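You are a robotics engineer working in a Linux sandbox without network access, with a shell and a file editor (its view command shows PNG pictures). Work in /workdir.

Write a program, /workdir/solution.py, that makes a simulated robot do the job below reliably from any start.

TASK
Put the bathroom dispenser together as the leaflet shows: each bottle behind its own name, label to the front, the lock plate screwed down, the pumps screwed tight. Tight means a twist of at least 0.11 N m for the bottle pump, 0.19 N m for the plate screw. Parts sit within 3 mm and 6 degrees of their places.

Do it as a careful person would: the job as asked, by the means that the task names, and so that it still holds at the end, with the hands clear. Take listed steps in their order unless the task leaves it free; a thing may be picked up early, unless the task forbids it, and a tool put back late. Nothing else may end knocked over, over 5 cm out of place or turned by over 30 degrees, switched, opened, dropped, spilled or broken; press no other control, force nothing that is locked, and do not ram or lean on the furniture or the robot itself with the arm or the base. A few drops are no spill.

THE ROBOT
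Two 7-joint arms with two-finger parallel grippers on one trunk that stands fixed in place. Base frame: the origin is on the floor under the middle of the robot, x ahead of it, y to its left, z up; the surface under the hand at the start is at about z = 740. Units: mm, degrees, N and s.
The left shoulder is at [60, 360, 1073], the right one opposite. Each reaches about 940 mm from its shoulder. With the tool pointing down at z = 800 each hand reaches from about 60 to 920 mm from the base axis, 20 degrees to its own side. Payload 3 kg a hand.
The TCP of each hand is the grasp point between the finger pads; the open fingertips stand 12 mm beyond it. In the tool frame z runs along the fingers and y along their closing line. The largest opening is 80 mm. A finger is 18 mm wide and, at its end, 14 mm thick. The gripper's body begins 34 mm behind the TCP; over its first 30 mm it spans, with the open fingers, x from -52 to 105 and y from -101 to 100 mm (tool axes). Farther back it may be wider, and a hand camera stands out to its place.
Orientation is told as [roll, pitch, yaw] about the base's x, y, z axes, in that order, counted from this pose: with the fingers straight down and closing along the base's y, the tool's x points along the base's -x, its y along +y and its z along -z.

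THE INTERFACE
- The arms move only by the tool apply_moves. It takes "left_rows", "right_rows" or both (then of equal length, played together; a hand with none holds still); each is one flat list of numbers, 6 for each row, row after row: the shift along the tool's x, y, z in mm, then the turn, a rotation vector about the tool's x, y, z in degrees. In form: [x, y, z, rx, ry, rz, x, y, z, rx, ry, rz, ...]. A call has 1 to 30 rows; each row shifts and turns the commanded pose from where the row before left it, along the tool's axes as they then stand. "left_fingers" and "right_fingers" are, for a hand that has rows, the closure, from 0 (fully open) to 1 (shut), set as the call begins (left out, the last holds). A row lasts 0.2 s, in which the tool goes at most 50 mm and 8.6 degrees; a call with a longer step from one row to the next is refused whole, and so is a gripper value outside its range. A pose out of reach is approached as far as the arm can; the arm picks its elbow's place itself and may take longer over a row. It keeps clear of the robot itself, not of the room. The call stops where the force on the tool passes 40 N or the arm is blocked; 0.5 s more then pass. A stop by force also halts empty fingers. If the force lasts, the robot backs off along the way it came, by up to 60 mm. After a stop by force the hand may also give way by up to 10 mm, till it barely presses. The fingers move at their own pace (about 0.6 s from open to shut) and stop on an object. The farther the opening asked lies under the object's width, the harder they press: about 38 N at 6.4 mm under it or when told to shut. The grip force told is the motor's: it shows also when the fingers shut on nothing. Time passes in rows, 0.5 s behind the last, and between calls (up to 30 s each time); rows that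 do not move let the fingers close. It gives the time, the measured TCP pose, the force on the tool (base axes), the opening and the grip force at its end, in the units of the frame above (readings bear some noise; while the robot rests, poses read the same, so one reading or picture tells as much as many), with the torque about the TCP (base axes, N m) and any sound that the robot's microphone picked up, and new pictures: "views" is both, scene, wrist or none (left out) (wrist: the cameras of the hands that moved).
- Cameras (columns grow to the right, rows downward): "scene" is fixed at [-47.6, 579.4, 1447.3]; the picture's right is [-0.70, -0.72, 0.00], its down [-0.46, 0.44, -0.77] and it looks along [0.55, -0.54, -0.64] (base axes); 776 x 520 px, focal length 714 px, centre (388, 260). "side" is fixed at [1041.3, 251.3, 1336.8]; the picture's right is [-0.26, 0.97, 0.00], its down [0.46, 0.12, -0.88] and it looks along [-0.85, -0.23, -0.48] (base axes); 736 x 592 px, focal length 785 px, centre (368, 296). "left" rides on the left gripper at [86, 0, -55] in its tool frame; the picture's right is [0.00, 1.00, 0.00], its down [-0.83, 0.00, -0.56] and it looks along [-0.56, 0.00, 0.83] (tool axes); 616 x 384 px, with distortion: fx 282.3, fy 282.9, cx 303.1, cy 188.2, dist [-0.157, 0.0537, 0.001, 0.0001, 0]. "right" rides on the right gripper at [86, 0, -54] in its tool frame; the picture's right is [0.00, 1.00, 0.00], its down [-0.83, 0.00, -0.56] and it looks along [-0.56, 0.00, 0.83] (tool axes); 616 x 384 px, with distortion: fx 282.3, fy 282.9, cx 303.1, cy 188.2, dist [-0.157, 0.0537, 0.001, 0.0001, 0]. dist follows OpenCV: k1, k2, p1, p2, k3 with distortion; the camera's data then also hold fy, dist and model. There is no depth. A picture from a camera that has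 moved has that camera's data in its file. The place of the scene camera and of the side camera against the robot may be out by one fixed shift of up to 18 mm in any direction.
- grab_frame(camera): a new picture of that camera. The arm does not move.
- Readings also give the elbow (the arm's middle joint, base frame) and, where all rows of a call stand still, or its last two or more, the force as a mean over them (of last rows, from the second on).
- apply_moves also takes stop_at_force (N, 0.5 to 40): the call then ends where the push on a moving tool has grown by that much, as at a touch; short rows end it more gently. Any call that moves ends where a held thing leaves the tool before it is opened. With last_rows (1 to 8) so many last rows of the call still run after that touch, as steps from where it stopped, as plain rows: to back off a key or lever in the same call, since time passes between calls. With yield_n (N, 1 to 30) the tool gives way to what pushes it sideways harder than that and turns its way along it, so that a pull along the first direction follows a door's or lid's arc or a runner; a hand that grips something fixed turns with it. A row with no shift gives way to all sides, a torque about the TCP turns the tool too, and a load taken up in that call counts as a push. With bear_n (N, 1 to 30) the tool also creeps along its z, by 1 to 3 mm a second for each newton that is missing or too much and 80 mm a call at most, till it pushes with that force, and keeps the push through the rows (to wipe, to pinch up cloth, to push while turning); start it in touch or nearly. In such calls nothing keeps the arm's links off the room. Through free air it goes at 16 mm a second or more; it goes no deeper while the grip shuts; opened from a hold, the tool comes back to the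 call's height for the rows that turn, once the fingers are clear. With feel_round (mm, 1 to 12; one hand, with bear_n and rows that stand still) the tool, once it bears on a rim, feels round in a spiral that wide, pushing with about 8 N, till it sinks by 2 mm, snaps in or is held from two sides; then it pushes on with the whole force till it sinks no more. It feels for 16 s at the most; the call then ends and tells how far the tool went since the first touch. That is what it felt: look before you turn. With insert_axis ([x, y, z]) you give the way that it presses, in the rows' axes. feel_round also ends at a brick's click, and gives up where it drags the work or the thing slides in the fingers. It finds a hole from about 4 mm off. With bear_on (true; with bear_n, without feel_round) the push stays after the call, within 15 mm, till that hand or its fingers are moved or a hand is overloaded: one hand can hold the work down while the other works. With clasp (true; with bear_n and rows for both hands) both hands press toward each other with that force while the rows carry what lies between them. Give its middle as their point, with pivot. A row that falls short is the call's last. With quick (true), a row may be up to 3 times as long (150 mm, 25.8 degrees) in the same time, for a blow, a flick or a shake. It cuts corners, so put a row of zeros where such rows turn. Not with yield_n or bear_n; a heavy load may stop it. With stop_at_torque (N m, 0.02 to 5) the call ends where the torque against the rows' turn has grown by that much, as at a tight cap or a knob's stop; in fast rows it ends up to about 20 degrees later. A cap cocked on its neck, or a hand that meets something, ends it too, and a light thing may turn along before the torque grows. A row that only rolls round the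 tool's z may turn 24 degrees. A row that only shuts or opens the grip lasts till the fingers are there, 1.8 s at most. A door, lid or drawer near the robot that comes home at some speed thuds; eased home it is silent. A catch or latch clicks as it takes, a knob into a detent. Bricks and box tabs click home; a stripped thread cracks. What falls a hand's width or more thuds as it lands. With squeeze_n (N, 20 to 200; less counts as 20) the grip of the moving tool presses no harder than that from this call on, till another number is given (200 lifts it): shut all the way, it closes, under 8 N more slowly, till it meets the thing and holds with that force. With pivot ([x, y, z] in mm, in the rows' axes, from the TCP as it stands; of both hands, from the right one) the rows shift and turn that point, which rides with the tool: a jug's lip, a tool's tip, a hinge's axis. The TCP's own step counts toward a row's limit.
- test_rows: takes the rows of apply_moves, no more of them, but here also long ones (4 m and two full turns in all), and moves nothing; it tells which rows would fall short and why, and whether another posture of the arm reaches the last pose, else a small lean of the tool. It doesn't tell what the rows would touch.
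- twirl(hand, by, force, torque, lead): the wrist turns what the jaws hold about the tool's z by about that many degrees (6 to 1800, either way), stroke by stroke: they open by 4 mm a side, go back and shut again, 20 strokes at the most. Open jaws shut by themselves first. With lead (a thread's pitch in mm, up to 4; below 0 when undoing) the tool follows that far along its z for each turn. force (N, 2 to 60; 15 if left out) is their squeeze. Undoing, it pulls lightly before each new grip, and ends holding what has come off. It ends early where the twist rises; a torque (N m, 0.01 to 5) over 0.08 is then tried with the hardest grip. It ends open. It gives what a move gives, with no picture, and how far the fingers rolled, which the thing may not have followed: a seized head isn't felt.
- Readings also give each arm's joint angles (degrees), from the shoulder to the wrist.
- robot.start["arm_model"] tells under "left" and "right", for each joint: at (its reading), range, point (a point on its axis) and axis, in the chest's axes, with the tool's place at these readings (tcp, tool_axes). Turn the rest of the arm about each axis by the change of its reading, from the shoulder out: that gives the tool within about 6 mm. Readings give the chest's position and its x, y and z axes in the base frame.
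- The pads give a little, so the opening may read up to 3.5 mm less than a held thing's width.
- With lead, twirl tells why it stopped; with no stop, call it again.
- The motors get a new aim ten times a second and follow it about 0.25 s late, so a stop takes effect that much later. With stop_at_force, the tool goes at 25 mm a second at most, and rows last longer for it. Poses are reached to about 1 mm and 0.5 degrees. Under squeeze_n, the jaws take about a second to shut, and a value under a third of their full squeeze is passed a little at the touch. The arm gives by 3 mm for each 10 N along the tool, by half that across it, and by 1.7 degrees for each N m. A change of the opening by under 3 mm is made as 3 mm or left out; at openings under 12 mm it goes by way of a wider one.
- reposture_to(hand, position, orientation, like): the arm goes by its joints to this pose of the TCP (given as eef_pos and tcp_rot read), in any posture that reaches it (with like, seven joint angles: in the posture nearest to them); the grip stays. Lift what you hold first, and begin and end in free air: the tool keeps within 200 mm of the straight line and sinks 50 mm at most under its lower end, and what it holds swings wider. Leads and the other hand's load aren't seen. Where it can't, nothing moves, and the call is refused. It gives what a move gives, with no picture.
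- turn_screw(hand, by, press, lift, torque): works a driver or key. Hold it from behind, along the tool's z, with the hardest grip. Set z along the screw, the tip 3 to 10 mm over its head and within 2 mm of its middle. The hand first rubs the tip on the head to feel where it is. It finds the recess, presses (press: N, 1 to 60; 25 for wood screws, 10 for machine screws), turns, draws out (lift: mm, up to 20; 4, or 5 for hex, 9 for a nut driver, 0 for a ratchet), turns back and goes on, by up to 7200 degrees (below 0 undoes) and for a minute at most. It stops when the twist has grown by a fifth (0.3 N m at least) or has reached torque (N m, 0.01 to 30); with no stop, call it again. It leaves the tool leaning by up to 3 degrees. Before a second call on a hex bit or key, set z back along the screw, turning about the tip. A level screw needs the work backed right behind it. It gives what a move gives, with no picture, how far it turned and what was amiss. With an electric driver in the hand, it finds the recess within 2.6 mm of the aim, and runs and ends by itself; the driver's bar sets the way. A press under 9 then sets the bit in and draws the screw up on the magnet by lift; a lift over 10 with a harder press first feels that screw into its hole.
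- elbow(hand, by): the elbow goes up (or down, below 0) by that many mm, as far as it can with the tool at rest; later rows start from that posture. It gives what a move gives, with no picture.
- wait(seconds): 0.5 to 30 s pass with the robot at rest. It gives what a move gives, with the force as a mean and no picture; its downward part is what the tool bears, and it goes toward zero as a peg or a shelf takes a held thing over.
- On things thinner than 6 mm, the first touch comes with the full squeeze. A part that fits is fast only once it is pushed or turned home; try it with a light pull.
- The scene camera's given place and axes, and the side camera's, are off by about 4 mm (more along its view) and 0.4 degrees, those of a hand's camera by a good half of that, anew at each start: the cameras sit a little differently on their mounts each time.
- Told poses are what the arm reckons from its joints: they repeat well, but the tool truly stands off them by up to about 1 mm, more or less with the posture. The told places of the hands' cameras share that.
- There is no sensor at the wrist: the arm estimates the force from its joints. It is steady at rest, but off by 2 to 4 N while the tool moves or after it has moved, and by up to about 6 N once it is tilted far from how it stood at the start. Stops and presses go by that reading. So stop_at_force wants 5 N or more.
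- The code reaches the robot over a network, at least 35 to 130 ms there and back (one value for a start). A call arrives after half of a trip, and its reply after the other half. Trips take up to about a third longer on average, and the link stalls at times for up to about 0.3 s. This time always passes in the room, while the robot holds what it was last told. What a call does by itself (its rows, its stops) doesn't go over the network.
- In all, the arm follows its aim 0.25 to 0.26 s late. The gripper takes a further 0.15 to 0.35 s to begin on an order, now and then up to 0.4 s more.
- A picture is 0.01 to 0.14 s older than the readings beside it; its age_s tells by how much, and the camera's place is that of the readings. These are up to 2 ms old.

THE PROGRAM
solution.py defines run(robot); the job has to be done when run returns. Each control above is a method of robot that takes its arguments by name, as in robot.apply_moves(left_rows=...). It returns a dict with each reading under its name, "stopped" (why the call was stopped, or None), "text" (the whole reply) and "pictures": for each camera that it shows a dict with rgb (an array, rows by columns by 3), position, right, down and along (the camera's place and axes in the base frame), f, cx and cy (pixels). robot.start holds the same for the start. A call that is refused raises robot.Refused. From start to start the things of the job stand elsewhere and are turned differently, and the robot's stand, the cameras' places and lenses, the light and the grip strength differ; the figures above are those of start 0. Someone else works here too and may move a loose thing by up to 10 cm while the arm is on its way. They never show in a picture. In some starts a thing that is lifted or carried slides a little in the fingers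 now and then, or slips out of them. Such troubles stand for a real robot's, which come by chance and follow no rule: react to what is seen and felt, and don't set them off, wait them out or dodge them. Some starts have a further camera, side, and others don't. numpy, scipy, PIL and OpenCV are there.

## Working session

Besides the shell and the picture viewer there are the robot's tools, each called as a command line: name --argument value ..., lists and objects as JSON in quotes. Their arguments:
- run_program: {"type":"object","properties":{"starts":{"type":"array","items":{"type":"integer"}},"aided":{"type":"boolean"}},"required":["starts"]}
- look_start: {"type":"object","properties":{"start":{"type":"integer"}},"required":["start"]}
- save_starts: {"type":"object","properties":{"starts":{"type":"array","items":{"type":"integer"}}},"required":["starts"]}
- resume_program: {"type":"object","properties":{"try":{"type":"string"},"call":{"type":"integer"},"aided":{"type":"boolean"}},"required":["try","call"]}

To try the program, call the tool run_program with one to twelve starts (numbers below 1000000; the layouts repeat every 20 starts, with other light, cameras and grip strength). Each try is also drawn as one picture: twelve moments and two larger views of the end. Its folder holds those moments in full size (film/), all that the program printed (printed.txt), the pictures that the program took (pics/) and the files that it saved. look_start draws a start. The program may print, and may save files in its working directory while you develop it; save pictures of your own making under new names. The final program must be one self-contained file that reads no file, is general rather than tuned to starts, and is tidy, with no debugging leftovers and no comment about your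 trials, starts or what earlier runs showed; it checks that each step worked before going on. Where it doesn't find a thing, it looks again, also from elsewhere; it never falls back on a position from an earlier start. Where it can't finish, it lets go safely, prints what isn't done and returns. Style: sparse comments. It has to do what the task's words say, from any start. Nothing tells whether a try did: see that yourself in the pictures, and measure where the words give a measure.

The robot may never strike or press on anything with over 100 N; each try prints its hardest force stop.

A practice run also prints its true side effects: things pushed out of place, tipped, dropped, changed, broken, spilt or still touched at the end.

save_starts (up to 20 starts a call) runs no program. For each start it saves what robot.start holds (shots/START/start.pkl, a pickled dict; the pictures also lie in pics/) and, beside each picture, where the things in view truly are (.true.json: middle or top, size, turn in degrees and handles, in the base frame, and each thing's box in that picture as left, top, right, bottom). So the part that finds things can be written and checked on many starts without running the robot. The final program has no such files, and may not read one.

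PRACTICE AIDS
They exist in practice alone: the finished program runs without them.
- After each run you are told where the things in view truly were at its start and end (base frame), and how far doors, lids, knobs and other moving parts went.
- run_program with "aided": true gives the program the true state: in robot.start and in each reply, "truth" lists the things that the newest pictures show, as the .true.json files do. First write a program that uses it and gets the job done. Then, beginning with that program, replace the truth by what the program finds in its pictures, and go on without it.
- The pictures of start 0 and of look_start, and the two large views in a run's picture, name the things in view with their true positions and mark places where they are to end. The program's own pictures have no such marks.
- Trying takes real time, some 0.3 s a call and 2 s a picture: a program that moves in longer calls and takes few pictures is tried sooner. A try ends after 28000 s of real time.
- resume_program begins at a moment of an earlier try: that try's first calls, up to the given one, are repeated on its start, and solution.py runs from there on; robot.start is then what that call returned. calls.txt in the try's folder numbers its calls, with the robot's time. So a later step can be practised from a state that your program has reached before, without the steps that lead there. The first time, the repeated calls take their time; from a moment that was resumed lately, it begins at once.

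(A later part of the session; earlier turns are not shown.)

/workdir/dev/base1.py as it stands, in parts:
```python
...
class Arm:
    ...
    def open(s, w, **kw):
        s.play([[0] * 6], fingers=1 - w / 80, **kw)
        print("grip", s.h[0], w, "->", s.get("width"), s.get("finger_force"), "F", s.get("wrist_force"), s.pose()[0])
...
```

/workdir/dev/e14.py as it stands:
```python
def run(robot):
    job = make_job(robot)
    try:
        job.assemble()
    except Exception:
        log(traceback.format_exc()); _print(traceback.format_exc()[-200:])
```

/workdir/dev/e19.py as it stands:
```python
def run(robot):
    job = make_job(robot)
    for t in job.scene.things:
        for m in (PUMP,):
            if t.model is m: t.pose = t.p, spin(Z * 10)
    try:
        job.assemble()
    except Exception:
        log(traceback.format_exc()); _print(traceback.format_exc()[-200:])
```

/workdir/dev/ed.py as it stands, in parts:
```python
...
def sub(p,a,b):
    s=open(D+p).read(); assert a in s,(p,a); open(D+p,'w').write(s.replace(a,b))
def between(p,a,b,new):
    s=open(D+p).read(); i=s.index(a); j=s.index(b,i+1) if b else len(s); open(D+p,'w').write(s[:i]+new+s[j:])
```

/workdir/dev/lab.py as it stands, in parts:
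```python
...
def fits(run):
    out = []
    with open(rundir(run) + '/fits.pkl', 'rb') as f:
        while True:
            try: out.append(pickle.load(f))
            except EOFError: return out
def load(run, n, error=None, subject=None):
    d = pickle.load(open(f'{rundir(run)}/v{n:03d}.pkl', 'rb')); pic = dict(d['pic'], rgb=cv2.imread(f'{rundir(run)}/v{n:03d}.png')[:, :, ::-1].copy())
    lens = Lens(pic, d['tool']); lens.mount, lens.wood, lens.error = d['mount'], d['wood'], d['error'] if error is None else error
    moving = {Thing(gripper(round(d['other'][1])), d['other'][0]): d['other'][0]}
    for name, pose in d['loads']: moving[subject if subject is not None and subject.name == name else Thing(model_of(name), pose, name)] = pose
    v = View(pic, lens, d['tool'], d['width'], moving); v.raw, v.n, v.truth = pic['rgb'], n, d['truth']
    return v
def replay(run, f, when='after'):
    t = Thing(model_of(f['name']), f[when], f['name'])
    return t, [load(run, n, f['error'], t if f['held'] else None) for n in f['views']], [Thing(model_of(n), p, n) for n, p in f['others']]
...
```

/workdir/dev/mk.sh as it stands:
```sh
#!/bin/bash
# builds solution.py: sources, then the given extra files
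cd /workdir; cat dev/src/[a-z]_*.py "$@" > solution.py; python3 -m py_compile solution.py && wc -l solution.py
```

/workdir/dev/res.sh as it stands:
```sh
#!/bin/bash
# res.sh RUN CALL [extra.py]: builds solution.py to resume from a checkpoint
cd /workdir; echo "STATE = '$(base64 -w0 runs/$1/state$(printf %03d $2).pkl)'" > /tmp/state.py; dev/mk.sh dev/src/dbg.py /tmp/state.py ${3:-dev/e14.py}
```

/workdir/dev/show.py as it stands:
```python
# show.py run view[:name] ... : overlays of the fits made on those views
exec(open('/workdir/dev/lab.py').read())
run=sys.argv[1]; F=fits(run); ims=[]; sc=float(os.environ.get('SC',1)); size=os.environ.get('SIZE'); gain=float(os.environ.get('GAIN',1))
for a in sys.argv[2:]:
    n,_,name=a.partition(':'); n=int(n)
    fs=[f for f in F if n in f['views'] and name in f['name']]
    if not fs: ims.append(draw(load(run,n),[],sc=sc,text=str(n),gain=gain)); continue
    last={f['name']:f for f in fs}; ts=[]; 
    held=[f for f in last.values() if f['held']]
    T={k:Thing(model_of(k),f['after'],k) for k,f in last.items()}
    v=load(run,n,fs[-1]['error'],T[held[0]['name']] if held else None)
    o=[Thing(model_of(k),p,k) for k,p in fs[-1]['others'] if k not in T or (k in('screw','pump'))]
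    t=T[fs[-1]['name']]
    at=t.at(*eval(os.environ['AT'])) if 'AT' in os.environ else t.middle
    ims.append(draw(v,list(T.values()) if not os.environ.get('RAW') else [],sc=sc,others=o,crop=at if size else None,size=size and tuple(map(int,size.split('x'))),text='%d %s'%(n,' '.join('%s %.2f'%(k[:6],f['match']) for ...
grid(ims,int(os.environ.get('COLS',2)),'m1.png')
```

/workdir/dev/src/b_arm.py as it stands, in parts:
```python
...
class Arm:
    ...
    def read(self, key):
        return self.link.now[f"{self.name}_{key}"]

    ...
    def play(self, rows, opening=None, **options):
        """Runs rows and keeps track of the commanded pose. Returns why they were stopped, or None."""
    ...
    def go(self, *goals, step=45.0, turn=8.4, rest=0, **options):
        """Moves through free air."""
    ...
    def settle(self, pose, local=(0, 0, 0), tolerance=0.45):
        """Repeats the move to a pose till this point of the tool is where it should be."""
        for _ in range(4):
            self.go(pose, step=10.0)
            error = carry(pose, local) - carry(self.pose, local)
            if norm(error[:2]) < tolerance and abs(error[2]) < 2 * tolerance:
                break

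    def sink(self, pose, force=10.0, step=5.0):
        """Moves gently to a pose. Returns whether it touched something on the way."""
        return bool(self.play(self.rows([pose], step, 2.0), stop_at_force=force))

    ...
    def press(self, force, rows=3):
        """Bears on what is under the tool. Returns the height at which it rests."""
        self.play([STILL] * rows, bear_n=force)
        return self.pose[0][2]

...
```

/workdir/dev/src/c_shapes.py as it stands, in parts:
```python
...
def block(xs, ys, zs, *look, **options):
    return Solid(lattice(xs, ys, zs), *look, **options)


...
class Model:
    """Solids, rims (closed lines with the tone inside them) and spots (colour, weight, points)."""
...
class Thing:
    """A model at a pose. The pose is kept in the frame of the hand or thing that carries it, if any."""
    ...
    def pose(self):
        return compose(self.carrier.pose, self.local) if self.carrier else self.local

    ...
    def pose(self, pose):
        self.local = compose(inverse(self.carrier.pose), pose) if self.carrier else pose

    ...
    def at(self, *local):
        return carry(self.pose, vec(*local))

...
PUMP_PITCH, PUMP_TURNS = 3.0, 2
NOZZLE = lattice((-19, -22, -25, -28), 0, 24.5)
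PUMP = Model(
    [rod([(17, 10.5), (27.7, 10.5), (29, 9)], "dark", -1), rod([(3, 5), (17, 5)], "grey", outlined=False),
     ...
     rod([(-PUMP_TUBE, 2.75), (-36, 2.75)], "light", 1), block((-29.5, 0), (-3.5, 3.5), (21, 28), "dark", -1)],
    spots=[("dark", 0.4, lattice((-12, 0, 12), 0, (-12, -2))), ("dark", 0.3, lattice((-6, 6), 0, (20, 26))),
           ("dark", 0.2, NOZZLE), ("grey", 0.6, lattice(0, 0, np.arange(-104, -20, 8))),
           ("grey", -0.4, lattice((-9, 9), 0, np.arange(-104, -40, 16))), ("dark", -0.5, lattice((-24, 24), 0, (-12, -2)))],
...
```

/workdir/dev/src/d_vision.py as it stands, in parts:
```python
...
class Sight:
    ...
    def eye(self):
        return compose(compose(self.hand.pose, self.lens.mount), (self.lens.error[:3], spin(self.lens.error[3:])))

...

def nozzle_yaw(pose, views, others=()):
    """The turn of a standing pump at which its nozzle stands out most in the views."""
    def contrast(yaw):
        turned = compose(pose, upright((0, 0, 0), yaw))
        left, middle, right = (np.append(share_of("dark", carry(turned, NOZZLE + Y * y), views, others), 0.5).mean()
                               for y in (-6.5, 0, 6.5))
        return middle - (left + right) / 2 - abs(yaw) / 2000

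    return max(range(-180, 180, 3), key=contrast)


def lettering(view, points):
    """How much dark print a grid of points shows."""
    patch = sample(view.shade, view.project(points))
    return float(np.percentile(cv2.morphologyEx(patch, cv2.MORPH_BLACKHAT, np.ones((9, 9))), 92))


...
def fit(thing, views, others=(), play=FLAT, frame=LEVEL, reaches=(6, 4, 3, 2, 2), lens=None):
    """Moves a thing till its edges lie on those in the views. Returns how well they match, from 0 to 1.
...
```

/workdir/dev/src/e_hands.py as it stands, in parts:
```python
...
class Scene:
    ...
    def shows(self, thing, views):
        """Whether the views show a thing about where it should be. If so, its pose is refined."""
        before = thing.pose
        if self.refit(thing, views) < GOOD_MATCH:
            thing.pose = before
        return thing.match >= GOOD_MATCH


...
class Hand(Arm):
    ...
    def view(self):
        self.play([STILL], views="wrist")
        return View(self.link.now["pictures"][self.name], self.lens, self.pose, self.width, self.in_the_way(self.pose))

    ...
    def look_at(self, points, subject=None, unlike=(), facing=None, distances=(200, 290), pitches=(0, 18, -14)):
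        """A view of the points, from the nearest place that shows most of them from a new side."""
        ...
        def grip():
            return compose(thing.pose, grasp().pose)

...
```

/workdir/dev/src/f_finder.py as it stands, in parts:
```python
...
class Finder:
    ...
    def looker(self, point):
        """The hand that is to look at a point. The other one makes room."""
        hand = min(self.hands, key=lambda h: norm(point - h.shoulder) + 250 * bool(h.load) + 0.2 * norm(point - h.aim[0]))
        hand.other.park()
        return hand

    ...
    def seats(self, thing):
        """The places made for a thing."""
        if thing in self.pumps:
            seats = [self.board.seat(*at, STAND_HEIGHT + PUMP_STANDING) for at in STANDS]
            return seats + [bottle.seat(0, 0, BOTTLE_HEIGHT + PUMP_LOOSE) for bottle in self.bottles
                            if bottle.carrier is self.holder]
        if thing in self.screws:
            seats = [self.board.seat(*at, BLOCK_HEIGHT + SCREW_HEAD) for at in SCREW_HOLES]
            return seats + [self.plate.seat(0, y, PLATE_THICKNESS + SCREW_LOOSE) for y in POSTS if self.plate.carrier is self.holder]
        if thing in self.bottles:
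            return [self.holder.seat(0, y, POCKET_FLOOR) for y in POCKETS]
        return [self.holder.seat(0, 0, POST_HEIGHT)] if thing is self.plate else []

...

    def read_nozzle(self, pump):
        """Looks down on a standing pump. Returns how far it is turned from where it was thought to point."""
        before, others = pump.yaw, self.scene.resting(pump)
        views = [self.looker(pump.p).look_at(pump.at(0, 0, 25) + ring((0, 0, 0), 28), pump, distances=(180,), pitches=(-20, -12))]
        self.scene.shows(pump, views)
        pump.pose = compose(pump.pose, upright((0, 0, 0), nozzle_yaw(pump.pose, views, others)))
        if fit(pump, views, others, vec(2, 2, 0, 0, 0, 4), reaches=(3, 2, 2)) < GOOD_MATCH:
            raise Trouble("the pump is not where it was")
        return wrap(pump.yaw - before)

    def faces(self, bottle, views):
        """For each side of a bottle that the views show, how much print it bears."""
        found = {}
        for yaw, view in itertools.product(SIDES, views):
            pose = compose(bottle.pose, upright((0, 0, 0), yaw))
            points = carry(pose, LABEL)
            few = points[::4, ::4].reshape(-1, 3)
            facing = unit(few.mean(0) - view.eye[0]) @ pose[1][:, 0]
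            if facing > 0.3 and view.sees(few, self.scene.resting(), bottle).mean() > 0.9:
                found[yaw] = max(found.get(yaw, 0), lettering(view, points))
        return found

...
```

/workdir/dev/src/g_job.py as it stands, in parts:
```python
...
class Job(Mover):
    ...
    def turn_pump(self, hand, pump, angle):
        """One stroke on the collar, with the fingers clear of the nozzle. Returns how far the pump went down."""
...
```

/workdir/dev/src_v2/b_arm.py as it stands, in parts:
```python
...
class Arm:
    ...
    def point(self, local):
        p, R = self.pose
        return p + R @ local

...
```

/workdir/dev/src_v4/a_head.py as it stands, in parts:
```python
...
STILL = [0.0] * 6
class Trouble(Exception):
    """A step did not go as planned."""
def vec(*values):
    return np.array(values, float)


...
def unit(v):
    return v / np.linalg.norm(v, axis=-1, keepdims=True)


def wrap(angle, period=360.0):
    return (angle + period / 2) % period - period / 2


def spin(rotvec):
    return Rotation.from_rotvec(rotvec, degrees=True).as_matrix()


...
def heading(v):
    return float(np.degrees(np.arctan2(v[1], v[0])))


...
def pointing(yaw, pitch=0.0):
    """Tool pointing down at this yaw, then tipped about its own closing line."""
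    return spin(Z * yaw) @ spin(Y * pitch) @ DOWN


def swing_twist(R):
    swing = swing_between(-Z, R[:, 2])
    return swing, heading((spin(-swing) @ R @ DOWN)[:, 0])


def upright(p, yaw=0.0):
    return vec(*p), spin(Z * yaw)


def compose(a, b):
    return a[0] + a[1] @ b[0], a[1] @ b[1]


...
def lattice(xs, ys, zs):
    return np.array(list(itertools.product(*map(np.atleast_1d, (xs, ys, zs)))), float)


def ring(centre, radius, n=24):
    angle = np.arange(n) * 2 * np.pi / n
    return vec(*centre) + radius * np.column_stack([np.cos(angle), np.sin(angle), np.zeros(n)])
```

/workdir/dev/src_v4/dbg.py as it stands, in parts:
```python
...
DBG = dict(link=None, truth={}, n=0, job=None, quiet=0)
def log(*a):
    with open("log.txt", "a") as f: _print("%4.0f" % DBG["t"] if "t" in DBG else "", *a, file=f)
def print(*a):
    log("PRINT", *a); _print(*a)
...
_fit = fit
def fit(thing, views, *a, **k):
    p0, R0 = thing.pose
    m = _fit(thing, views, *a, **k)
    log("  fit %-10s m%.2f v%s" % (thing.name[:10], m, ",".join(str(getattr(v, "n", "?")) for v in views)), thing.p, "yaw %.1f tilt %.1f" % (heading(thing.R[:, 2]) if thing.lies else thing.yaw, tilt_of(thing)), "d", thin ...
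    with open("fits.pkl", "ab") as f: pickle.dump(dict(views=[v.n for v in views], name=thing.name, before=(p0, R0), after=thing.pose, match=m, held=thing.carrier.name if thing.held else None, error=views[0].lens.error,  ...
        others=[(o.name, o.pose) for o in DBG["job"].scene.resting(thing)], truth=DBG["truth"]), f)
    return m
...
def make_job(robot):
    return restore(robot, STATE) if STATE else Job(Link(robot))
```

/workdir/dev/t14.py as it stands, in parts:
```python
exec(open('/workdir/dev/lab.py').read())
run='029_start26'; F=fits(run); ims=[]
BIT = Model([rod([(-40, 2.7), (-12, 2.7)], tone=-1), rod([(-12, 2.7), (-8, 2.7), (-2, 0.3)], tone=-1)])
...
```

View /workdir/viz/m1.png

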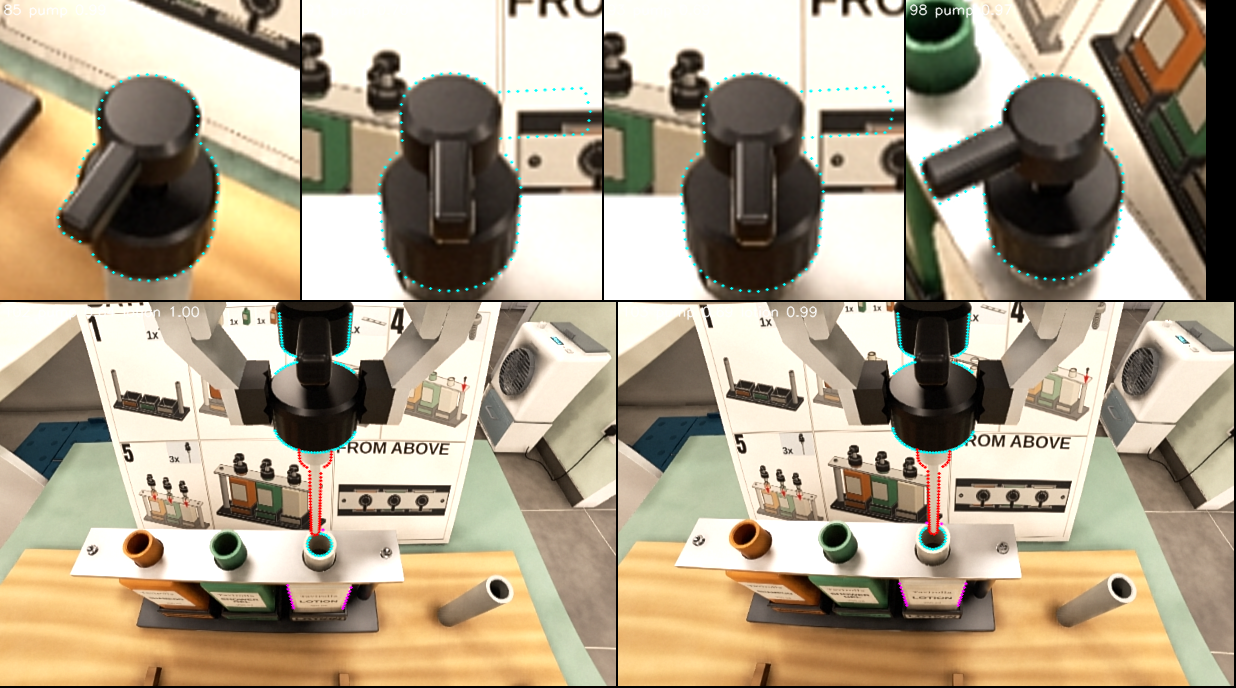

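```bash
cd /workdir; sed -i 's/pitches=(-20, -12)/pitches=(25, 17)/' dev/src/f_finder.py; dev/res.sh 030_start26 367 dev/e19.py
```

```text
1967 solution.py
```

resume_program --try "030_start26" --call 367 --aided true

```text
start 26: the program ran to its end; ended at 868 s after 46 calls; force stops 0; side effects: none; picture: runs/031_start26/film.png
truly, at the start (base frame, mm): shampoo dispenser bottle middle [403.0, 350.0, 817.0], turned -90.0 degrees; shower gel dispenser bottle middle [548.0, 340.0, 817.0], turned -90.0 degrees; lotion dispenser bottle middle [468.0, 255.0, 817.0], turned -90.0 degrees; lock plate middle [458.0, 50.0, 764.0], turned -90.0 degrees; bottle pump middle [401.0, -155.0, 823.0], turned -90.0 degrees; bottle pump middle [441.0, -245.0, 823.0], turned -90.0 degrees; bottle pump middle [531.0, -175.0, 823.0], turned -90.0 degrees; plate screw middle [378.0, 195.0, 762.0], turned -90.0 degrees; plate screw middle [378.0, 135.0, 762.0], turned -90.0 degrees; dispenser leaflet middle [732.0, 8.0, 873.0], turned -90.0 degrees; dispenser holder middle [563.0, 50.0, 811.0], turned -90.0 degrees; dispenser job board middle [478.0, 50.0, 800.0], turned -90.0 degrees
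truly, at the end (base frame, mm): shampoo dispenser bottle middle [565.0, 120.0, 829.0], turned -90.0 degrees; shower gel dispenser bottle middle [566.0, 50.0, 829.0], turned -90.0 degrees; lotion dispenser bottle middle [565.0, -20.0, 829.0], turned -90.0 degrees; lock plate middle [565.0, 50.0, 875.0], turned -90.0 degrees; bottle pump middle [401.0, -155.0, 823.0], turned -90.0 degrees; bottle pump middle [441.0, -245.0, 823.0], turned -90.0 degrees; bottle pump middle [531.0, -175.0, 823.0], turned -90.0 degrees; plate screw middle [565.0, 171.0, 873.0], turned 122.0 degrees; plate screw middle [566.0, -73.0, 873.0], turned 113.0 degrees
Trying again: the pump is not where it was.
Trying again: the pump is not where it was.
Trying again: the pump is not where it was.
Trying again: the pump is not where it was.
```

```bash
cd /workdir; grep -E "view|fit" runs/031_start26/log.txt | cut -c1-150 | head -8; AT="(0,0,15)" SC=3 SIZE=400x400 COLS=3 GAIN=1.5 python3 dev/show.py 031_start26 84:pump 85:pump 87:pump
```

```text
 826  view 84 right [ 558.5 -140.8  970.5] [-0.1, 18.2, 60.1] q [  6  16  22 113 -16  70 -24] elb [ 214 -313 1357]
 826   fit pump       m0.69 v84 [ 538.2 -175.2  863.1] yaw 10.0 tilt 0.0 d [-0.4  0.1  0. ] 0.0  | err   0.8  -1.3   0.6 tyaw 0 tilt 0
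 828  view 85 right [ 565.8 -127.   981. ] [0.1, 25.0, 60.1] q [  9  21  22 104 -20  80 -21] elb [ 236 -300 1341]
 828   fit pump       m0.26 v85 [ 538.5 -175.2  863.1] yaw 10.0 tilt 0.0 d [0.3 0.  0. ] 0.0  | err   1.1  -1.3   0.6 tyaw 0 tilt 0
 828   fit pump       m0.18 v85 [ 538.4 -175.1  863.1] yaw 1.0 tilt 0.0 d [0.2 0.  0. ] 6.0  | err   0.9  -0.3   0.6 tyaw 0 tilt 0
 836  view 86 right [ 557.6 -140.7  972.6] [-0.1, 18.3, 59.7] q [  6  15  22 113 -16  70 -23] elb [ 212 -313 1358]
 836   fit pump       m1.00 v86 [ 538.5 -175.   863.1] yaw 1.0 tilt 0.0 d [0.1 0.2 0. ] 0.0  | err   1.0  -0.1   0.6 tyaw 0 tilt 0
 838  view 87 right [ 565.4 -127.6  981.1] [0.2, 25.0, 60.0] q [  9  21  22 104 -19  80 -21] elb [ 236 -300 1342]
```

View /workdir/viz/m1.png

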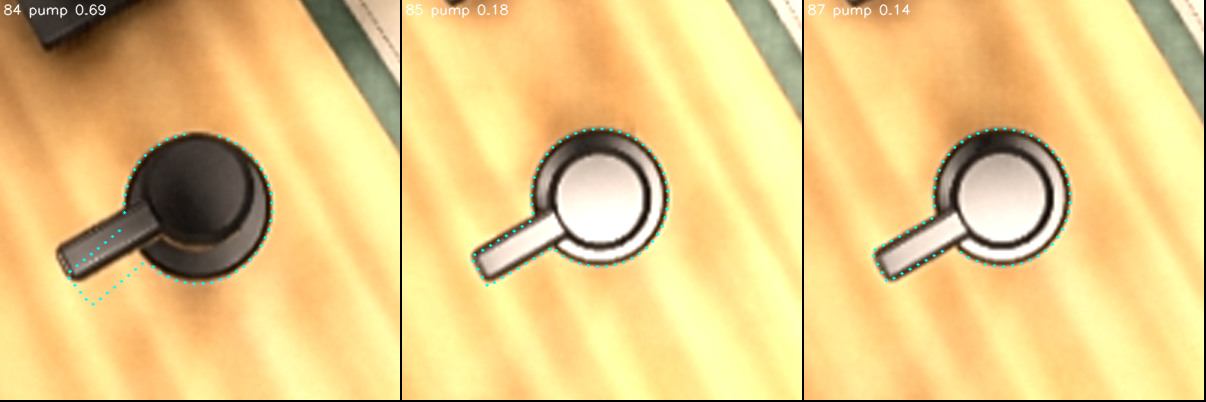

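```bash
cd /workdir; cat > /tmp/p3.py <<'EOF'
exec(open('/workdir/dev/ed.py').read())
between('d_vision.py', "def nozzle_yaw(", "def lettering(", "")
sub('f_finder.py', '''        if thing in self.pumps:
            seated = [(carrier, compose(pose, upright((0, 0, 0), nozzle_yaw(pose, views, others)))) for carrier, pose in seated]
''', '')
sub('c_shapes.py', '''("dark", 0.3, lattice((-6, 6), 0, (20, 26))),
           ("dark", 0.2, NOZZLE),''', '''("grey", 0.3, lattice((-6, 6), 0, (20, 26))),
           ("dark", 0.2, lattice((-19, -22, -25, -28), 0, 24.5)),''')
sub('c_shapes.py', "NOZZLE = lattice((-19, -22, -25, -28), 0, 24.5)\n", "NOZZLE = Model([block((-29.5, -10), (-3.5, 3.5), (21, 28))])\n")
between('f_finder.py', "    def read_nozzle(self, pump):", "    def faces(self, bottle, views):", '''    def read_nozzle(self, pump):
        """Looks down on a standing pump. Returns how far it is turned from where it was thought to point."""
        hand, views = self.looker(pump.p), []
        for _ in range(2):
            views.append(hand.look_at(ring(pump.at(0, 0, 25), 28), pump, views, distances=(180,), pitches=(12, 5)))
        if not self.scene.shows(pump, views):
            raise Trouble("the pump is not where it was")
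        nozzles = [Thing(NOZZLE, (pump.p, spin(Z * yaw))) for yaw in range(0, 360, 4)]
        for nozzle in nozzles:
            fit(nozzle, views, (), vec(0, 0, 0, 0, 0, 2), reaches=(2, 2))
        before, pump.pose = pump.yaw, max(nozzles, key=lambda nozzle: nozzle.match).pose
        return wrap(pump.yaw - before)

''')
sub('dbg.py', "    m = _fit(thing, views, *a, **k)\n", "    m = _fit(thing, views, *a, **k)\n    if not thing.name: return m\n")
EOF
python3 /tmp/p3.py; cat > dev/t15.py <<'EOF'
exec(open('/workdir/dev/lab.py').read())
for run,ns in (('031_start26',(84,85,86)),('030_start26',(84,85,91,92,93,94,97,98,99)),('029_start26',(89,91,98,99,100,101))):
    F=fits(run)
    for n in ns:
        fs=[f for f in F if n in f['views'] and 'pump' in f['name']]
        t,vs,o=replay(run,fs[0]); t0=time.time()
        N=[Thing(NOZZLE,(t.p,spin(Z*y))) for y in range(0,360,4)]
        for z in N: fit(z,vs,(),vec(0,0,0,0,0,2),reaches=(2,2))
        b=max(N,key=lambda z:z.match); s=max((z for z in N if abs(wrap(z.yaw-b.yaw))>12),key=lambda z:z.match)
        e=unit(vs[0].eye[0]-t.at(0,0,25))
        print(run[:3],n,'obl %.0f from %.0f'%(np.degrees(np.arccos(e[2])),heading(e)),'best %.1f %.2f second %.0f %.2f'%(b.yaw,b.match,s.yaw,s.match),'%.1fs'%(time.time()-t0))
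EOF
python3 dev/t15.py
```

```text
031 84 obl 8 from -121 best -0.6 0.91 second 16 0.37 0.2s
031 85 obl 1 from 90 best 2.8 0.82 second 16 0.43 0.2s
031 86 obl 8 from -125 best 0.2 0.94 second -17 0.32 0.2s
030 84 obl 8 from -121 best -0.1 0.87 second 17 0.32 0.2s
030 85 obl 36 from -151 best 1.1 0.90 second -94 0.73 0.2s
030 91 obl 45 from 179 best 0.6 0.77 second -98 0.60 0.2s
030 92 obl 46 from 179 best 0.4 0.76 second -94 0.54 0.2s
030 93 obl 44 from 179 best 0.9 0.79 second -98 0.68 0.2s
030 94 obl 45 from 180 best 0.9 0.72 second -107 0.67 0.2s
030 97 obl 8 from -92 best -0.4 0.88 second 144 0.55 0.2s
030 98 obl 36 from -121 best -0.3 0.90 second -88 0.53 0.2s
030 99 obl 30 from -121 best 1.1 0.84 second -91 0.48 0.2s
029 89 obl 8 from -125 best -0.4 0.91 second 17 0.35 0.2s
029 91 obl 41 from 179 best -0.2 0.76 second -29 0.43 0.2s
029 98 obl 9 from 143 best -16.8 0.68 second -29 0.50 0.2s
029 99 obl 9 from 145 best -0.3 0.77 second 13 0.42 0.2s
029 100 obl 9 from 144 best -0.1 0.85 second 12 0.37 0.2s
029 101 obl 33 from -165 best 0.9 0.69 second 24 0.43 0.2s
```

```bash
cd /workdir; dev/res.sh 030_start26 367 dev/e19.py
```

```text
1958 solution.py
```

resume_program --try "030_start26" --call 367 --aided true

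```text
start 26: the program ran to its end; ended at 1227 s after 248 calls; force stops 0; side effects: none; picture: runs/032_start26/film.png
truly, at the start (base frame, mm): shampoo dispenser bottle middle [403.0, 350.0, 817.0], turned -90.0 degrees; shower gel dispenser bottle middle [548.0, 340.0, 817.0], turned -90.0 degrees; lotion dispenser bottle middle [468.0, 255.0, 817.0], turned -90.0 degrees; lock plate middle [458.0, 50.0, 764.0], turned -90.0 degrees; bottle pump middle [401.0, -155.0, 823.0], turned -90.0 degrees; bottle pump middle [441.0, -245.0, 823.0], turned -90.0 degrees; bottle pump middle [531.0, -175.0, 823.0], turned -90.0 degrees; plate screw middle [378.0, 195.0, 762.0], turned -90.0 degrees; plate screw middle [378.0, 135.0, 762.0], turned -90.0 degrees; dispenser leaflet middle [732.0, 8.0, 873.0], turned -90.0 degrees; dispenser holder middle [563.0, 50.0, 811.0], turned -90.0 degrees; dispenser job board middle [478.0, 50.0, 800.0], turned -90.0 degrees
truly, at the end (base frame, mm): shampoo dispenser bottle middle [565.0, 119.0, 829.0], turned -91.0 degrees; shower gel dispenser bottle middle [565.0, 49.0, 829.0], turned -89.0 degrees; lotion dispenser bottle middle [566.0, -21.0, 829.0], turned -91.0 degrees; lock plate middle [565.0, 50.0, 875.0], turned -90.0 degrees; bottle pump middle [559.0, 49.0, 860.0], turned -84.0 degrees; bottle pump middle [558.0, 120.0, 860.0], turned -90.0 degrees; bottle pump middle [559.0, -21.0, 860.0], turned -89.0 degrees; plate screw middle [565.0, 171.0, 873.0], turned 123.0 degrees; plate screw middle [566.0, -73.0, 873.0], turned 113.0 degrees
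```

```bash
cd /workdir; grep -E "=====|PRINT|begin|stroke|sunk|lower ->|>>" runs/032_start26/log.txt | cut -c1-140 | head -60
```

```text
 ===== put a pump on the lotion bottle call 367
 861   lower -> -0.8 r [566.3 -20.6 905.3] [-0.1, 0.1, 0.3] F [0.5, -2.6, 7.9] Tz 0.18 w 32.2
 872 ===== tighten the pump on the lotion bottle call 400
 881 begin r [565.5 -21.2 905.9] [0.1, 0.0, -178.8] F [0.1, -0.5, 5.2] Tz 0.13 w 32.2
 884 stroke 1.3 r [566.1 -20.6 904.6] [0.0, 0.2, 1.3] F [2.4, -0.2, 3.8] Tz 0.06 w 32.2
 898 begin r [566.  -20.9 903.5] [0.2, 0.1, -178.7] F [2.5, 1.3, 4.2] Tz 0.12 w 32.2
 901 stroke 1.4 r [565.9 -20.8 902.1] [0.2, 0.0, 1.3] F [1.8, 3.0, 4.6] Tz 0.1 w 32.2
 917 begin r [566.3 -20.2 902. ] [0.1, 0.0, -178.7] F [0.9, -0.8, 4.9] Tz -0.04 w 32.2
 920 stroke 1.3 r [565.7 -20.3 900.7] [-0.2, 0.0, 1.3] F [0.1, -0.1, 2.8] Tz 0.12 w 32.2
 936 begin r [565.3 -20.6 900.5] [-0.2, -0.2, -179.0] F [0.8, -0.6, 4.3] Tz 0.09 w 32.2
 940 stroke 1.9 r [565.4 -20.5 898.6] [0.1, 0.1, -23.5] F [1.6, 0.6, 5.6] Tz 0.28 w 32.2
 951 sunk 5.899999999999864 lag 24.39014297153932
 951 ===== put a pump on the shower gel bottle call 447
 992   lower -> -0.8 r [565.7  49.9 905.4] [-0.1, 0.1, 1.5] F [-0.2, -0.7, 7.5] Tz 0.01 w 32.2
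1005 ===== tighten the pump on the shower gel bottle call 483
1014 begin r [566.4  49.5 905.9] [0.0, 0.1, -177.4] F [-0.4, 1.0, 3.5] Tz 0.14 w 32.2
1018 stroke 1.4 r [565.9  49.6 904.5] [0.0, 0.1, 2.4] F [-2.0, 0.6, 4.2] Tz 0.0 w 32.2
1033 begin r [565.5  50.  904.9] [-0.2, 0.1, -177.6] F [1.6, 0.3, 4.8] Tz 0.09 w 32.2
1036 stroke 1.5 r [565.1  49.5 903.4] [-0.1, -0.1, 2.5] F [0.4, -0.5, 3.4] Tz 0.03 w 32.2
1050 begin r [566.9  50.2 902.1] [0.1, -0.2, -177.5] F [0.3, -0.8, 4.3] Tz 0.03 w 32.2
1053 stroke 1.2 r [565.3  49.9 900.9] [-0.1, -0.1, 2.1] F [-1.8, -2.0, 4.6] Tz 0.09 w 32.2
1069 begin r [566.   49.5 900.9] [0.1, -0.2, -178.0] F [0.7, -1.4, 4.7] Tz -0.07 w 32.2
1072    >> stopped in row 12 (right hand): the torque grew by the amount asked; the commanded pose is now the measured one
1072 stroke 1.2 r [565.5  49.7 899.7] [0.1, -0.1, -16.9] F [-1.0, -0.6, 3.1] Tz -0.09 w 32.0
1082 sunk 5.2999999999999545 lag 23.14092258794119
1082 ===== put a pump on the shampoo bottle call 529
1122   lower -> -0.6 r [564.7 120.2 905.7] [0.0, 0.0, 0.6] F [0.5, 0.1, 7.6] Tz 0.18 w 32.2
1141 ===== tighten the pump on the shampoo bottle call 565
1152 begin l [566.  118.8 905.3] [0.2, 0.0, 1.0] F [-0.7, 0.1, 5.2] Tz 0.13 w 32.2
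1155 stroke 1.3 l [565.7 118.9 904. ] [-0.1, 0.0, -179.6] F [-2.0, -0.9, 4.4] Tz 0.15 w 32.2
1172 begin l [565.7 118.4 903.8] [0.0, -0.2, 0.3] F [-1.8, 0.0, 4.5] Tz 0.06 w 32.2
1175 stroke 1.5 l [566.1 118.9 902.3] [-0.2, -0.1, -179.8] F [-1.4, -0.4, 2.6] Tz 0.01 w 32.2
1191 begin l [566.7 118.  903.2] [-0.2, 0.1, 0.5] F [-3.1, 1.1, 6.4] Tz 0.04 w 32.2
1194 stroke 1.5 l [566.4 118.3 901.7] [-0.2, 0.0, -179.6] F [-3.4, 1.3, 4.9] Tz 0.13 w 32.2
1208 begin l [565.8 118.3 900.9] [0.2, -0.1, 0.6] F [-2.0, -0.3, 4.6] Tz -0.01 w 32.2
1212 stroke 2.0 l [566.4 118.6 898.9] [0.0, 0.0, 155.7] F [-2.1, 2.1, 3.3] Tz 0.12 w 32.2
1223 sunk 6.2999999999999545 lag 23.547886613267536
```

```bash
cd /workdir; grep -E "=====|fit pump|sunk" runs/032_start26/log.txt | awk '$1>950 && $1<1085' | cut -c1-140 | head -40; python3 - <<'EOF'
import pickle,glob
for n in range(96,116):
    try: d=pickle.load(open(f'/workdir/runs/032_start26/v{n:03d}.pkl','rb'))
    except Exception: continue
    print(n,[(t['centre'],t['yaw'],t['tilt']) for t in d['truth'] if ('pump' in t['name'] or 'gel' in t['name']) and abs(t['centre'][1]-50)<10])
EOF
```

```text
 951   fit pump       m0.63 v98,99 [565.8 -20.6 899.4] yaw -23.5 tilt 0.0 d [-0.2  0.1 -0. ] 0.0  | err   0.9   3.0  -0.1 tyaw 1 tilt 0
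 951 sunk 5.899999999999864 lag 24.39014297153932
 951 ===== put a pump on the shower gel bottle call 447
 954   fit pump       m0.68 v100 [ 408.4 -155.   863.1] yaw 10.0 tilt 0.0 d [0.1 0.2 0. ] 0.0  | err   1.0  -1.1   0.6 tyaw 0 tilt 0
 960   fit pump       m0.63 v101,102 [ 408.3 -155.5  863.1] yaw 10.0 tilt 0.0 d [-0.1 -0.5  0. ] 0.0  | err   0.9  -1.6   0.6 tyaw 0 tilt 0
 962   fit pump       m1.00 v103 [ 408.1 -155.4  863.1] yaw -0.5 tilt 0.0 d [-0.2  0.2  0. ] 0.0  | err   0.6  -0.3   0.6 tyaw 0 tilt 0
 965   fit pump       m1.00 v104 [ 408.6 -155.4  863.1] yaw -0.5 tilt 0.0 d [ 0.5 -0.1  0. ] 0.0  | err   1.1  -0.4   0.6 tyaw 0 tilt 0
 967   fit pump       m0.96 v105 [ 408.5 -155.2  863.1] yaw -0.5 tilt 0.0 d [-0.1  0.2  0. ] 0.0  | err   1.0  -0.2   0.6 tyaw 0 tilt 0
 981   fit pump       m0.80 v106 [ 564.    49.5 1058.3] yaw -0.4 tilt 0.3 d [-0.1 -0.  -0.3] 0.1 HELD | err   0.7  -0.6  -0.2 tyaw 0 tilt 0
 981   fit pump       m0.73 v106 [ 565.1   49.4 1057.2] yaw -0.4 tilt 0.1 d [ 1.  -0.1 -1.4] 0.1 HELD | err   1.6  -0.6  -1.3 tyaw 0 tilt 0
 985   fit pump       m0.86 v107 [ 566.    50.1 1014.2] yaw 1.9 tilt 0.2 d [ 0.2  0.  -0.1] 0.1 HELD | err   1.6  -0.1  -0.3 tyaw 3 tilt 0
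 985   fit pump       m0.78 v107 [ 566.9   50.1 1013.3] yaw 1.9 tilt 0.1 d [ 1.1  0.  -1. ] 0.1 HELD | err   2.4  -0.1  -1.2 tyaw 3 tilt 0
1005   fit pump       m0.95 v108,109 [565.2  49.8 905.6] yaw 1.5 tilt 0.0 d [-0.7 -0.1 -0. ] 0.0  | err   0.7  -0.4   0.1 tyaw 2 tilt 0
1005 ===== tighten the pump on the shower gel bottle call 483
1008   fit pump       m0.72 v110 [566.   49.8 905.6] yaw 2.3 tilt 0.0 d [ 0.8 -0.  -0. ] 0.0  | err   1.5  -0.5   0.1 tyaw 2 tilt 0
1026   fit pump       m0.76 v111 [565.5  49.5 904.1] yaw -177.6 tilt 0.0 d [-0.6 -0.2 -0. ] 0.0  | err  -0.0  -0.2   0.6 tyaw -178 tilt 0
1044   fit pump       m0.73 v112 [566.5  49.9 902.6] yaw 2.5 tilt 0.0 d [ 1.   0.3 -0. ] 0.0  | err   2.0  -0.4   0.1 tyaw 2 tilt 0
1061   fit pump       m0.81 v113 [565.6  49.7 901.1] yaw -177.9 tilt 0.0 d [-0.9 -0.2 -0. ] 0.0  | err   0.1  -0.0   0.6 tyaw -178 tilt 0
1082   fit pump       m0.64 v114,115 [565.4  49.4 899.5] yaw -16.9 tilt 0.0 d [-0.1 -0.3 -0. ] 0.0  | err   0.2   2.3  -0.0 tyaw 6 tilt 0
1082 sunk 5.2999999999999545 lag 23.14092258794119
1082 ===== put a pump on the shampoo bottle call 529
96 [([566.0, 50.0, 829.0], -90.0, 0)]
97 [([566.0, 50.0, 829.0], -90.0, 0)]
98 [([566.0, 50.0, 829.0], -90.0, 0)]
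99 [([566.0, 50.0, 829.0], -90.0, 0)]
100 [([566.0, 50.0, 829.0], -90.0, 0)]
101 [([566.0, 50.0, 829.0], -90.0, 0)]
102 [([566.0, 50.0, 829.0], -90.0, 0)]
103 [([566.0, 50.0, 829.0], -90.0, 0)]
104 [([566.0, 50.0, 829.0], -90.0, 0)]
105 [([566.0, 50.0, 829.0], -90.0, 0)]
106 [([566.0, 50.0, 829.0], -90.0, 0), ([557.0, 50.0, 1019.0], -90.0, 0)]
107 [([566.0, 50.0, 829.0], -90.0, 0), ([558.0, 50.0, 975.0], -87.0, 0)]
108 [([565.0, 50.0, 829.0], -90.0, 0), ([558.0, 50.0, 866.0], -88.0, 0)]
109 [([565.0, 50.0, 829.0], -90.0, 0), ([558.0, 50.0, 866.0], -88.0, 0)]
110 [([565.0, 50.0, 829.0], -90.0, 0), ([558.0, 50.0, 866.0], -88.0, 0)]
111 [([566.0, 50.0, 829.0], -90.0, 0), ([572.0, 50.0, 864.0], 92.0, 0)]
112 [([565.0, 50.0, 829.0], -90.0, 0), ([558.0, 50.0, 863.0], -88.0, 0)]
113 [([565.0, 50.0, 829.0], -90.0, 0), ([572.0, 50.0, 861.0], 92.0, 0)]
114 [([565.0, 49.0, 829.0], -89.0, 0), ([559.0, 49.0, 860.0], -84.0, 0)]
115 [([565.0, 49.0, 829.0], -89.0, 0), ([559.0, 49.0, 860.0], -84.0, 0)]
```

```bash
cd /workdir; cat > dev/e20.py <<'EOF'
def run(robot):
    job = make_job(robot); bottle = job.bottles[1]; pump = job.pump_on[bottle]; hand = job.right
    for a in (180, 180, 180, 150): job.turn_pump(hand, pump, a)
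    def say(tag):
        tz = hand.read("torque")[2]; yaw = swing_twist(hand.pose[1])[1]; z = hand.pose[0][2]
        hand.view(); t = [t for t in DBG["truth"] if "pump" in t["name"] and abs(t["centre"][1] - 50) < 10]
        log("@", tag, "hand %.1f z %.1f Tz %.2f then %.2f" % (yaw, z, tz, hand.read("torque")[2]), "pump", t and t[0]["yaw"] + 90)
    start = pointing(pump.yaw)
    hand.go((pump.p + Z * 50, start)); hand.settle((pump.p + Z * 50, start)); hand.sink((pump.p, start), step=8.0); hand.grip(0, 30); hand.press(4); say("grip")
    for k in range(11):
        hand.play([[0, 0, 0, 0, 0, 4]] + [STILL] * 1, bear_n=4); say("step")
    for k in range(5):
        hand.play([[0, 0, 0, 0, 0, -2]] + [STILL] * 1, bear_n=4); say("back")
    why = hand.play([[0, 0, 0, 0, 0, 15]] * 2, bear_n=4, stop_at_torque=0.35); say("stop %s" % bool(why))
    for k in range(2):
        hand.play([[0, 0, 0, 0, 0, 4]] + [STILL] * 1, bear_n=4); say("step")
    hand.grip(50); say("open")
EOF
dev/res.sh 032_start26 483 dev/e20.py
```

```text
1966 solution.py
```

resume_program --try "032_start26" --call 483 --aided true

```text
start 26: the program ran to its end; ended at 1120 s after 93 calls; force stops 0; side effects: none; picture: runs/033_start26/film.png
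truly, at the start (base frame, mm): shampoo dispenser bottle middle [403.0, 350.0, 817.0], turned -90.0 degrees; shower gel dispenser bottle middle [548.0, 340.0, 817.0], turned -90.0 degrees; lotion dispenser bottle middle [468.0, 255.0, 817.0], turned -90.0 degrees; lock plate middle [458.0, 50.0, 764.0], turned -90.0 degrees; bottle pump middle [401.0, -155.0, 823.0], turned -90.0 degrees; bottle pump middle [441.0, -245.0, 823.0], turned -90.0 degrees; bottle pump middle [531.0, -175.0, 823.0], turned -90.0 degrees; plate screw middle [378.0, 195.0, 762.0], turned -90.0 degrees; plate screw middle [378.0, 135.0, 762.0], turned -90.0 degrees; dispenser leaflet middle [732.0, 8.0, 873.0], turned -90.0 degrees; dispenser holder middle [563.0, 50.0, 811.0], turned -90.0 degrees; dispenser job board middle [478.0, 50.0, 800.0], turned -90.0 degrees
truly, at the end (base frame, mm): shampoo dispenser bottle middle [565.0, 120.0, 829.0], turned -90.0 degrees; shower gel dispenser bottle middle [565.0, 49.0, 829.0], turned -91.0 degrees; lotion dispenser bottle middle [566.0, -21.0, 829.0], turned -91.0 degrees; lock plate middle [565.0, 50.0, 875.0], turned -90.0 degrees; bottle pump middle [559.0, 49.0, 860.0], turned -85.0 degrees; bottle pump middle [441.0, -245.0, 823.0], turned -90.0 degrees; bottle pump middle [559.0, -21.0, 860.0], turned -89.0 degrees; plate screw middle [565.0, 171.0, 873.0], turned 123.0 degrees; plate screw middle [566.0, -73.0, 873.0], turned 113.0 degrees; dispenser holder middle [565.0, 49.0, 811.0], turned -90.0 degrees; dispenser job board middle [478.0, 50.0, 800.0], turned -90.0 degrees; dispenser leaflet middle [732.0, 8.0, 873.0], turned -90.0 degrees; cross screwdriver middle [379.0, -8.0, 765.0], turned -89.0 degrees; thread stand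 job board middle [618.0, 50.0, 467.0], turned -90.0 degrees
```

```bash
cd /workdir; grep -E "@|>>" runs/033_start26/log.txt | cut -c1-140 | head -60
```

```text
1084 @ grip hand 32.9 z 899.8 Tz 0.23 then 0.22 pump 33.0
1086 @ step hand 28.7 z 899.8 Tz 0.22 then 0.21 pump 28.0
1088 @ step hand 24.8 z 899.7 Tz 0.31 then 0.29 pump 24.0
1090 @ step hand 20.8 z 899.7 Tz 0.19 then 0.18 pump 20.0
1092 @ step hand 16.9 z 899.7 Tz 0.11 then 0.12 pump 17.0
1093 @ step hand 13.0 z 899.7 Tz 0.22 then 0.21 pump 13.0
1095 @ step hand 8.9 z 899.6 Tz 0.23 then 0.23 pump 9.0
1097 @ step hand 5.1 z 899.6 Tz 0.25 then 0.26 pump 5.0
1098 @ step hand 1.2 z 899.6 Tz 0.31 then 0.33 pump 1.0
1100 @ step hand -2.6 z 899.5 Tz 0.41 then 0.40 pump 1.0
1102 @ step hand -6.9 z 899.4 Tz 0.23 then 0.23 pump 1.0
1104 @ step hand -10.7 z 899.5 Tz 0.32 then 0.27 pump 1.0
1106 @ back hand -9.2 z 899.4 Tz 0.00 then 0.01 pump 2.0
1108 @ back hand -7.8 z 899.5 Tz -0.13 then -0.15 pump 4.0
1109 @ back hand -5.7 z 899.5 Tz -0.18 then -0.18 pump 6.0
1111 @ back hand -3.5 z 899.5 Tz -0.16 then -0.16 pump 8.0
1113 @ back hand -1.8 z 899.5 Tz -0.17 then -0.16 pump 10.0
1114    >> stopped in row 2 (right hand): the torque grew by the amount asked; the commanded pose is now the measured one
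1114 @ stop True hand -12.9 z 899.6 Tz 0.00 then -0.02 pump 13.0
1116 @ step hand -16.8 z 899.5 Tz 0.17 then 0.17 pump 9.0
1118 @ step hand -20.7 z 899.4 Tz 0.22 then 0.21 pump 5.0
1120 @ open hand -21.2 z 899.4 Tz 0.03 then 0.03 pump 5.0
```

```bash
cd /workdir; grep -h -o "PRINT.*" runs/*/log.txt | sort | uniq -c | sort -rn | head -30; grep -l -E "slipped|left the|thud|falls" runs/*/log.txt runs/*/printed.txt; grep -h ">>" runs/*/log.txt | sed 's/^ *[0-9]* *>> //; s/[-0-9.]\+/N/g' | cut -c1-110 | sort | uniq -c | sort -rn | head -30
```

```text
      9 PRINT Trying again: no hand can get at the screw.
      7 PRINT Trying again: the screw does not get tight.
      4 PRINT Trying again: the pump is not where it was.
      4 PRINT Trying again: the lock plate stays 4 mm above its place.
      4 PRINT Trying again: the fingers met something on their way to the pump.
      3 PRINT Trying again: apply_moves was refused: row 1 steps farther than a row can; nothing moved.
      2 PRINT Trying again: the screwdriver can't be passed to the right hand.
      2 PRINT Trying again: the lock plate stays 5 mm above its place.
      1 PRINT Trying again: the right arm was stopped: out of reach.
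      1 PRINT Trying again: the pump stays 3 mm above its place.
      1 PRINT Trying again: the lock plate stays 9 mm above its place.
      1 PRINT Trying again: the lock plate stays 7 mm above its place.
      1 PRINT Trying again: the lock plate stays 24 mm above its place.
      1 PRINT Trying again: the lock plate stays 18 mm above its place.
      1 PRINT Trying again: the fingers met something on their way to the screwdriver.
     65 stopped in row N (right hand): the force on the tool changed by as much as was asked; the commanded pose now l
     36 stopped in row N (left hand): the force on the tool changed by as much as was asked; the commanded pose now li
     26 stopped in row N (left hand): the torque grew by the amount asked; the commanded pose is now the measured one
     20 the right tool went since the first touch: [N, N, N]
      7 stopped in row N (right hand): it sank and bears again, or is held from two sides; the commanded pose is now t
      6 the left tool went since the first touch: [N, N, N]
      5 stopped in row N (left hand): it sank and bears again, or is held from two sides; the commanded pose is now th
      5 right hand out of reach, approached as far as the arm can: row N (row N: the arm would meet the robot's body; 
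      4 strokes: N
      4 stopped in row N (left hand): the force on the tool passed its limit at N N (the readings are from after the s
      4 fingers rolled: N
      3 right hand out of reach, approached as far as the arm can: row N (row N: joint N, N at its end (N is at the sh
      2 stopped in row N (right hand): the torque grew by the amount asked; the commanded pose is now the measured one
      2 right hand out of reach, approached as far as the arm can: row N (row N: the arm is stretched; short by N mm a
      1 right hand out of reach, approached as far as the arm can: row N (row N: the arm would meet the other arm; sho
```

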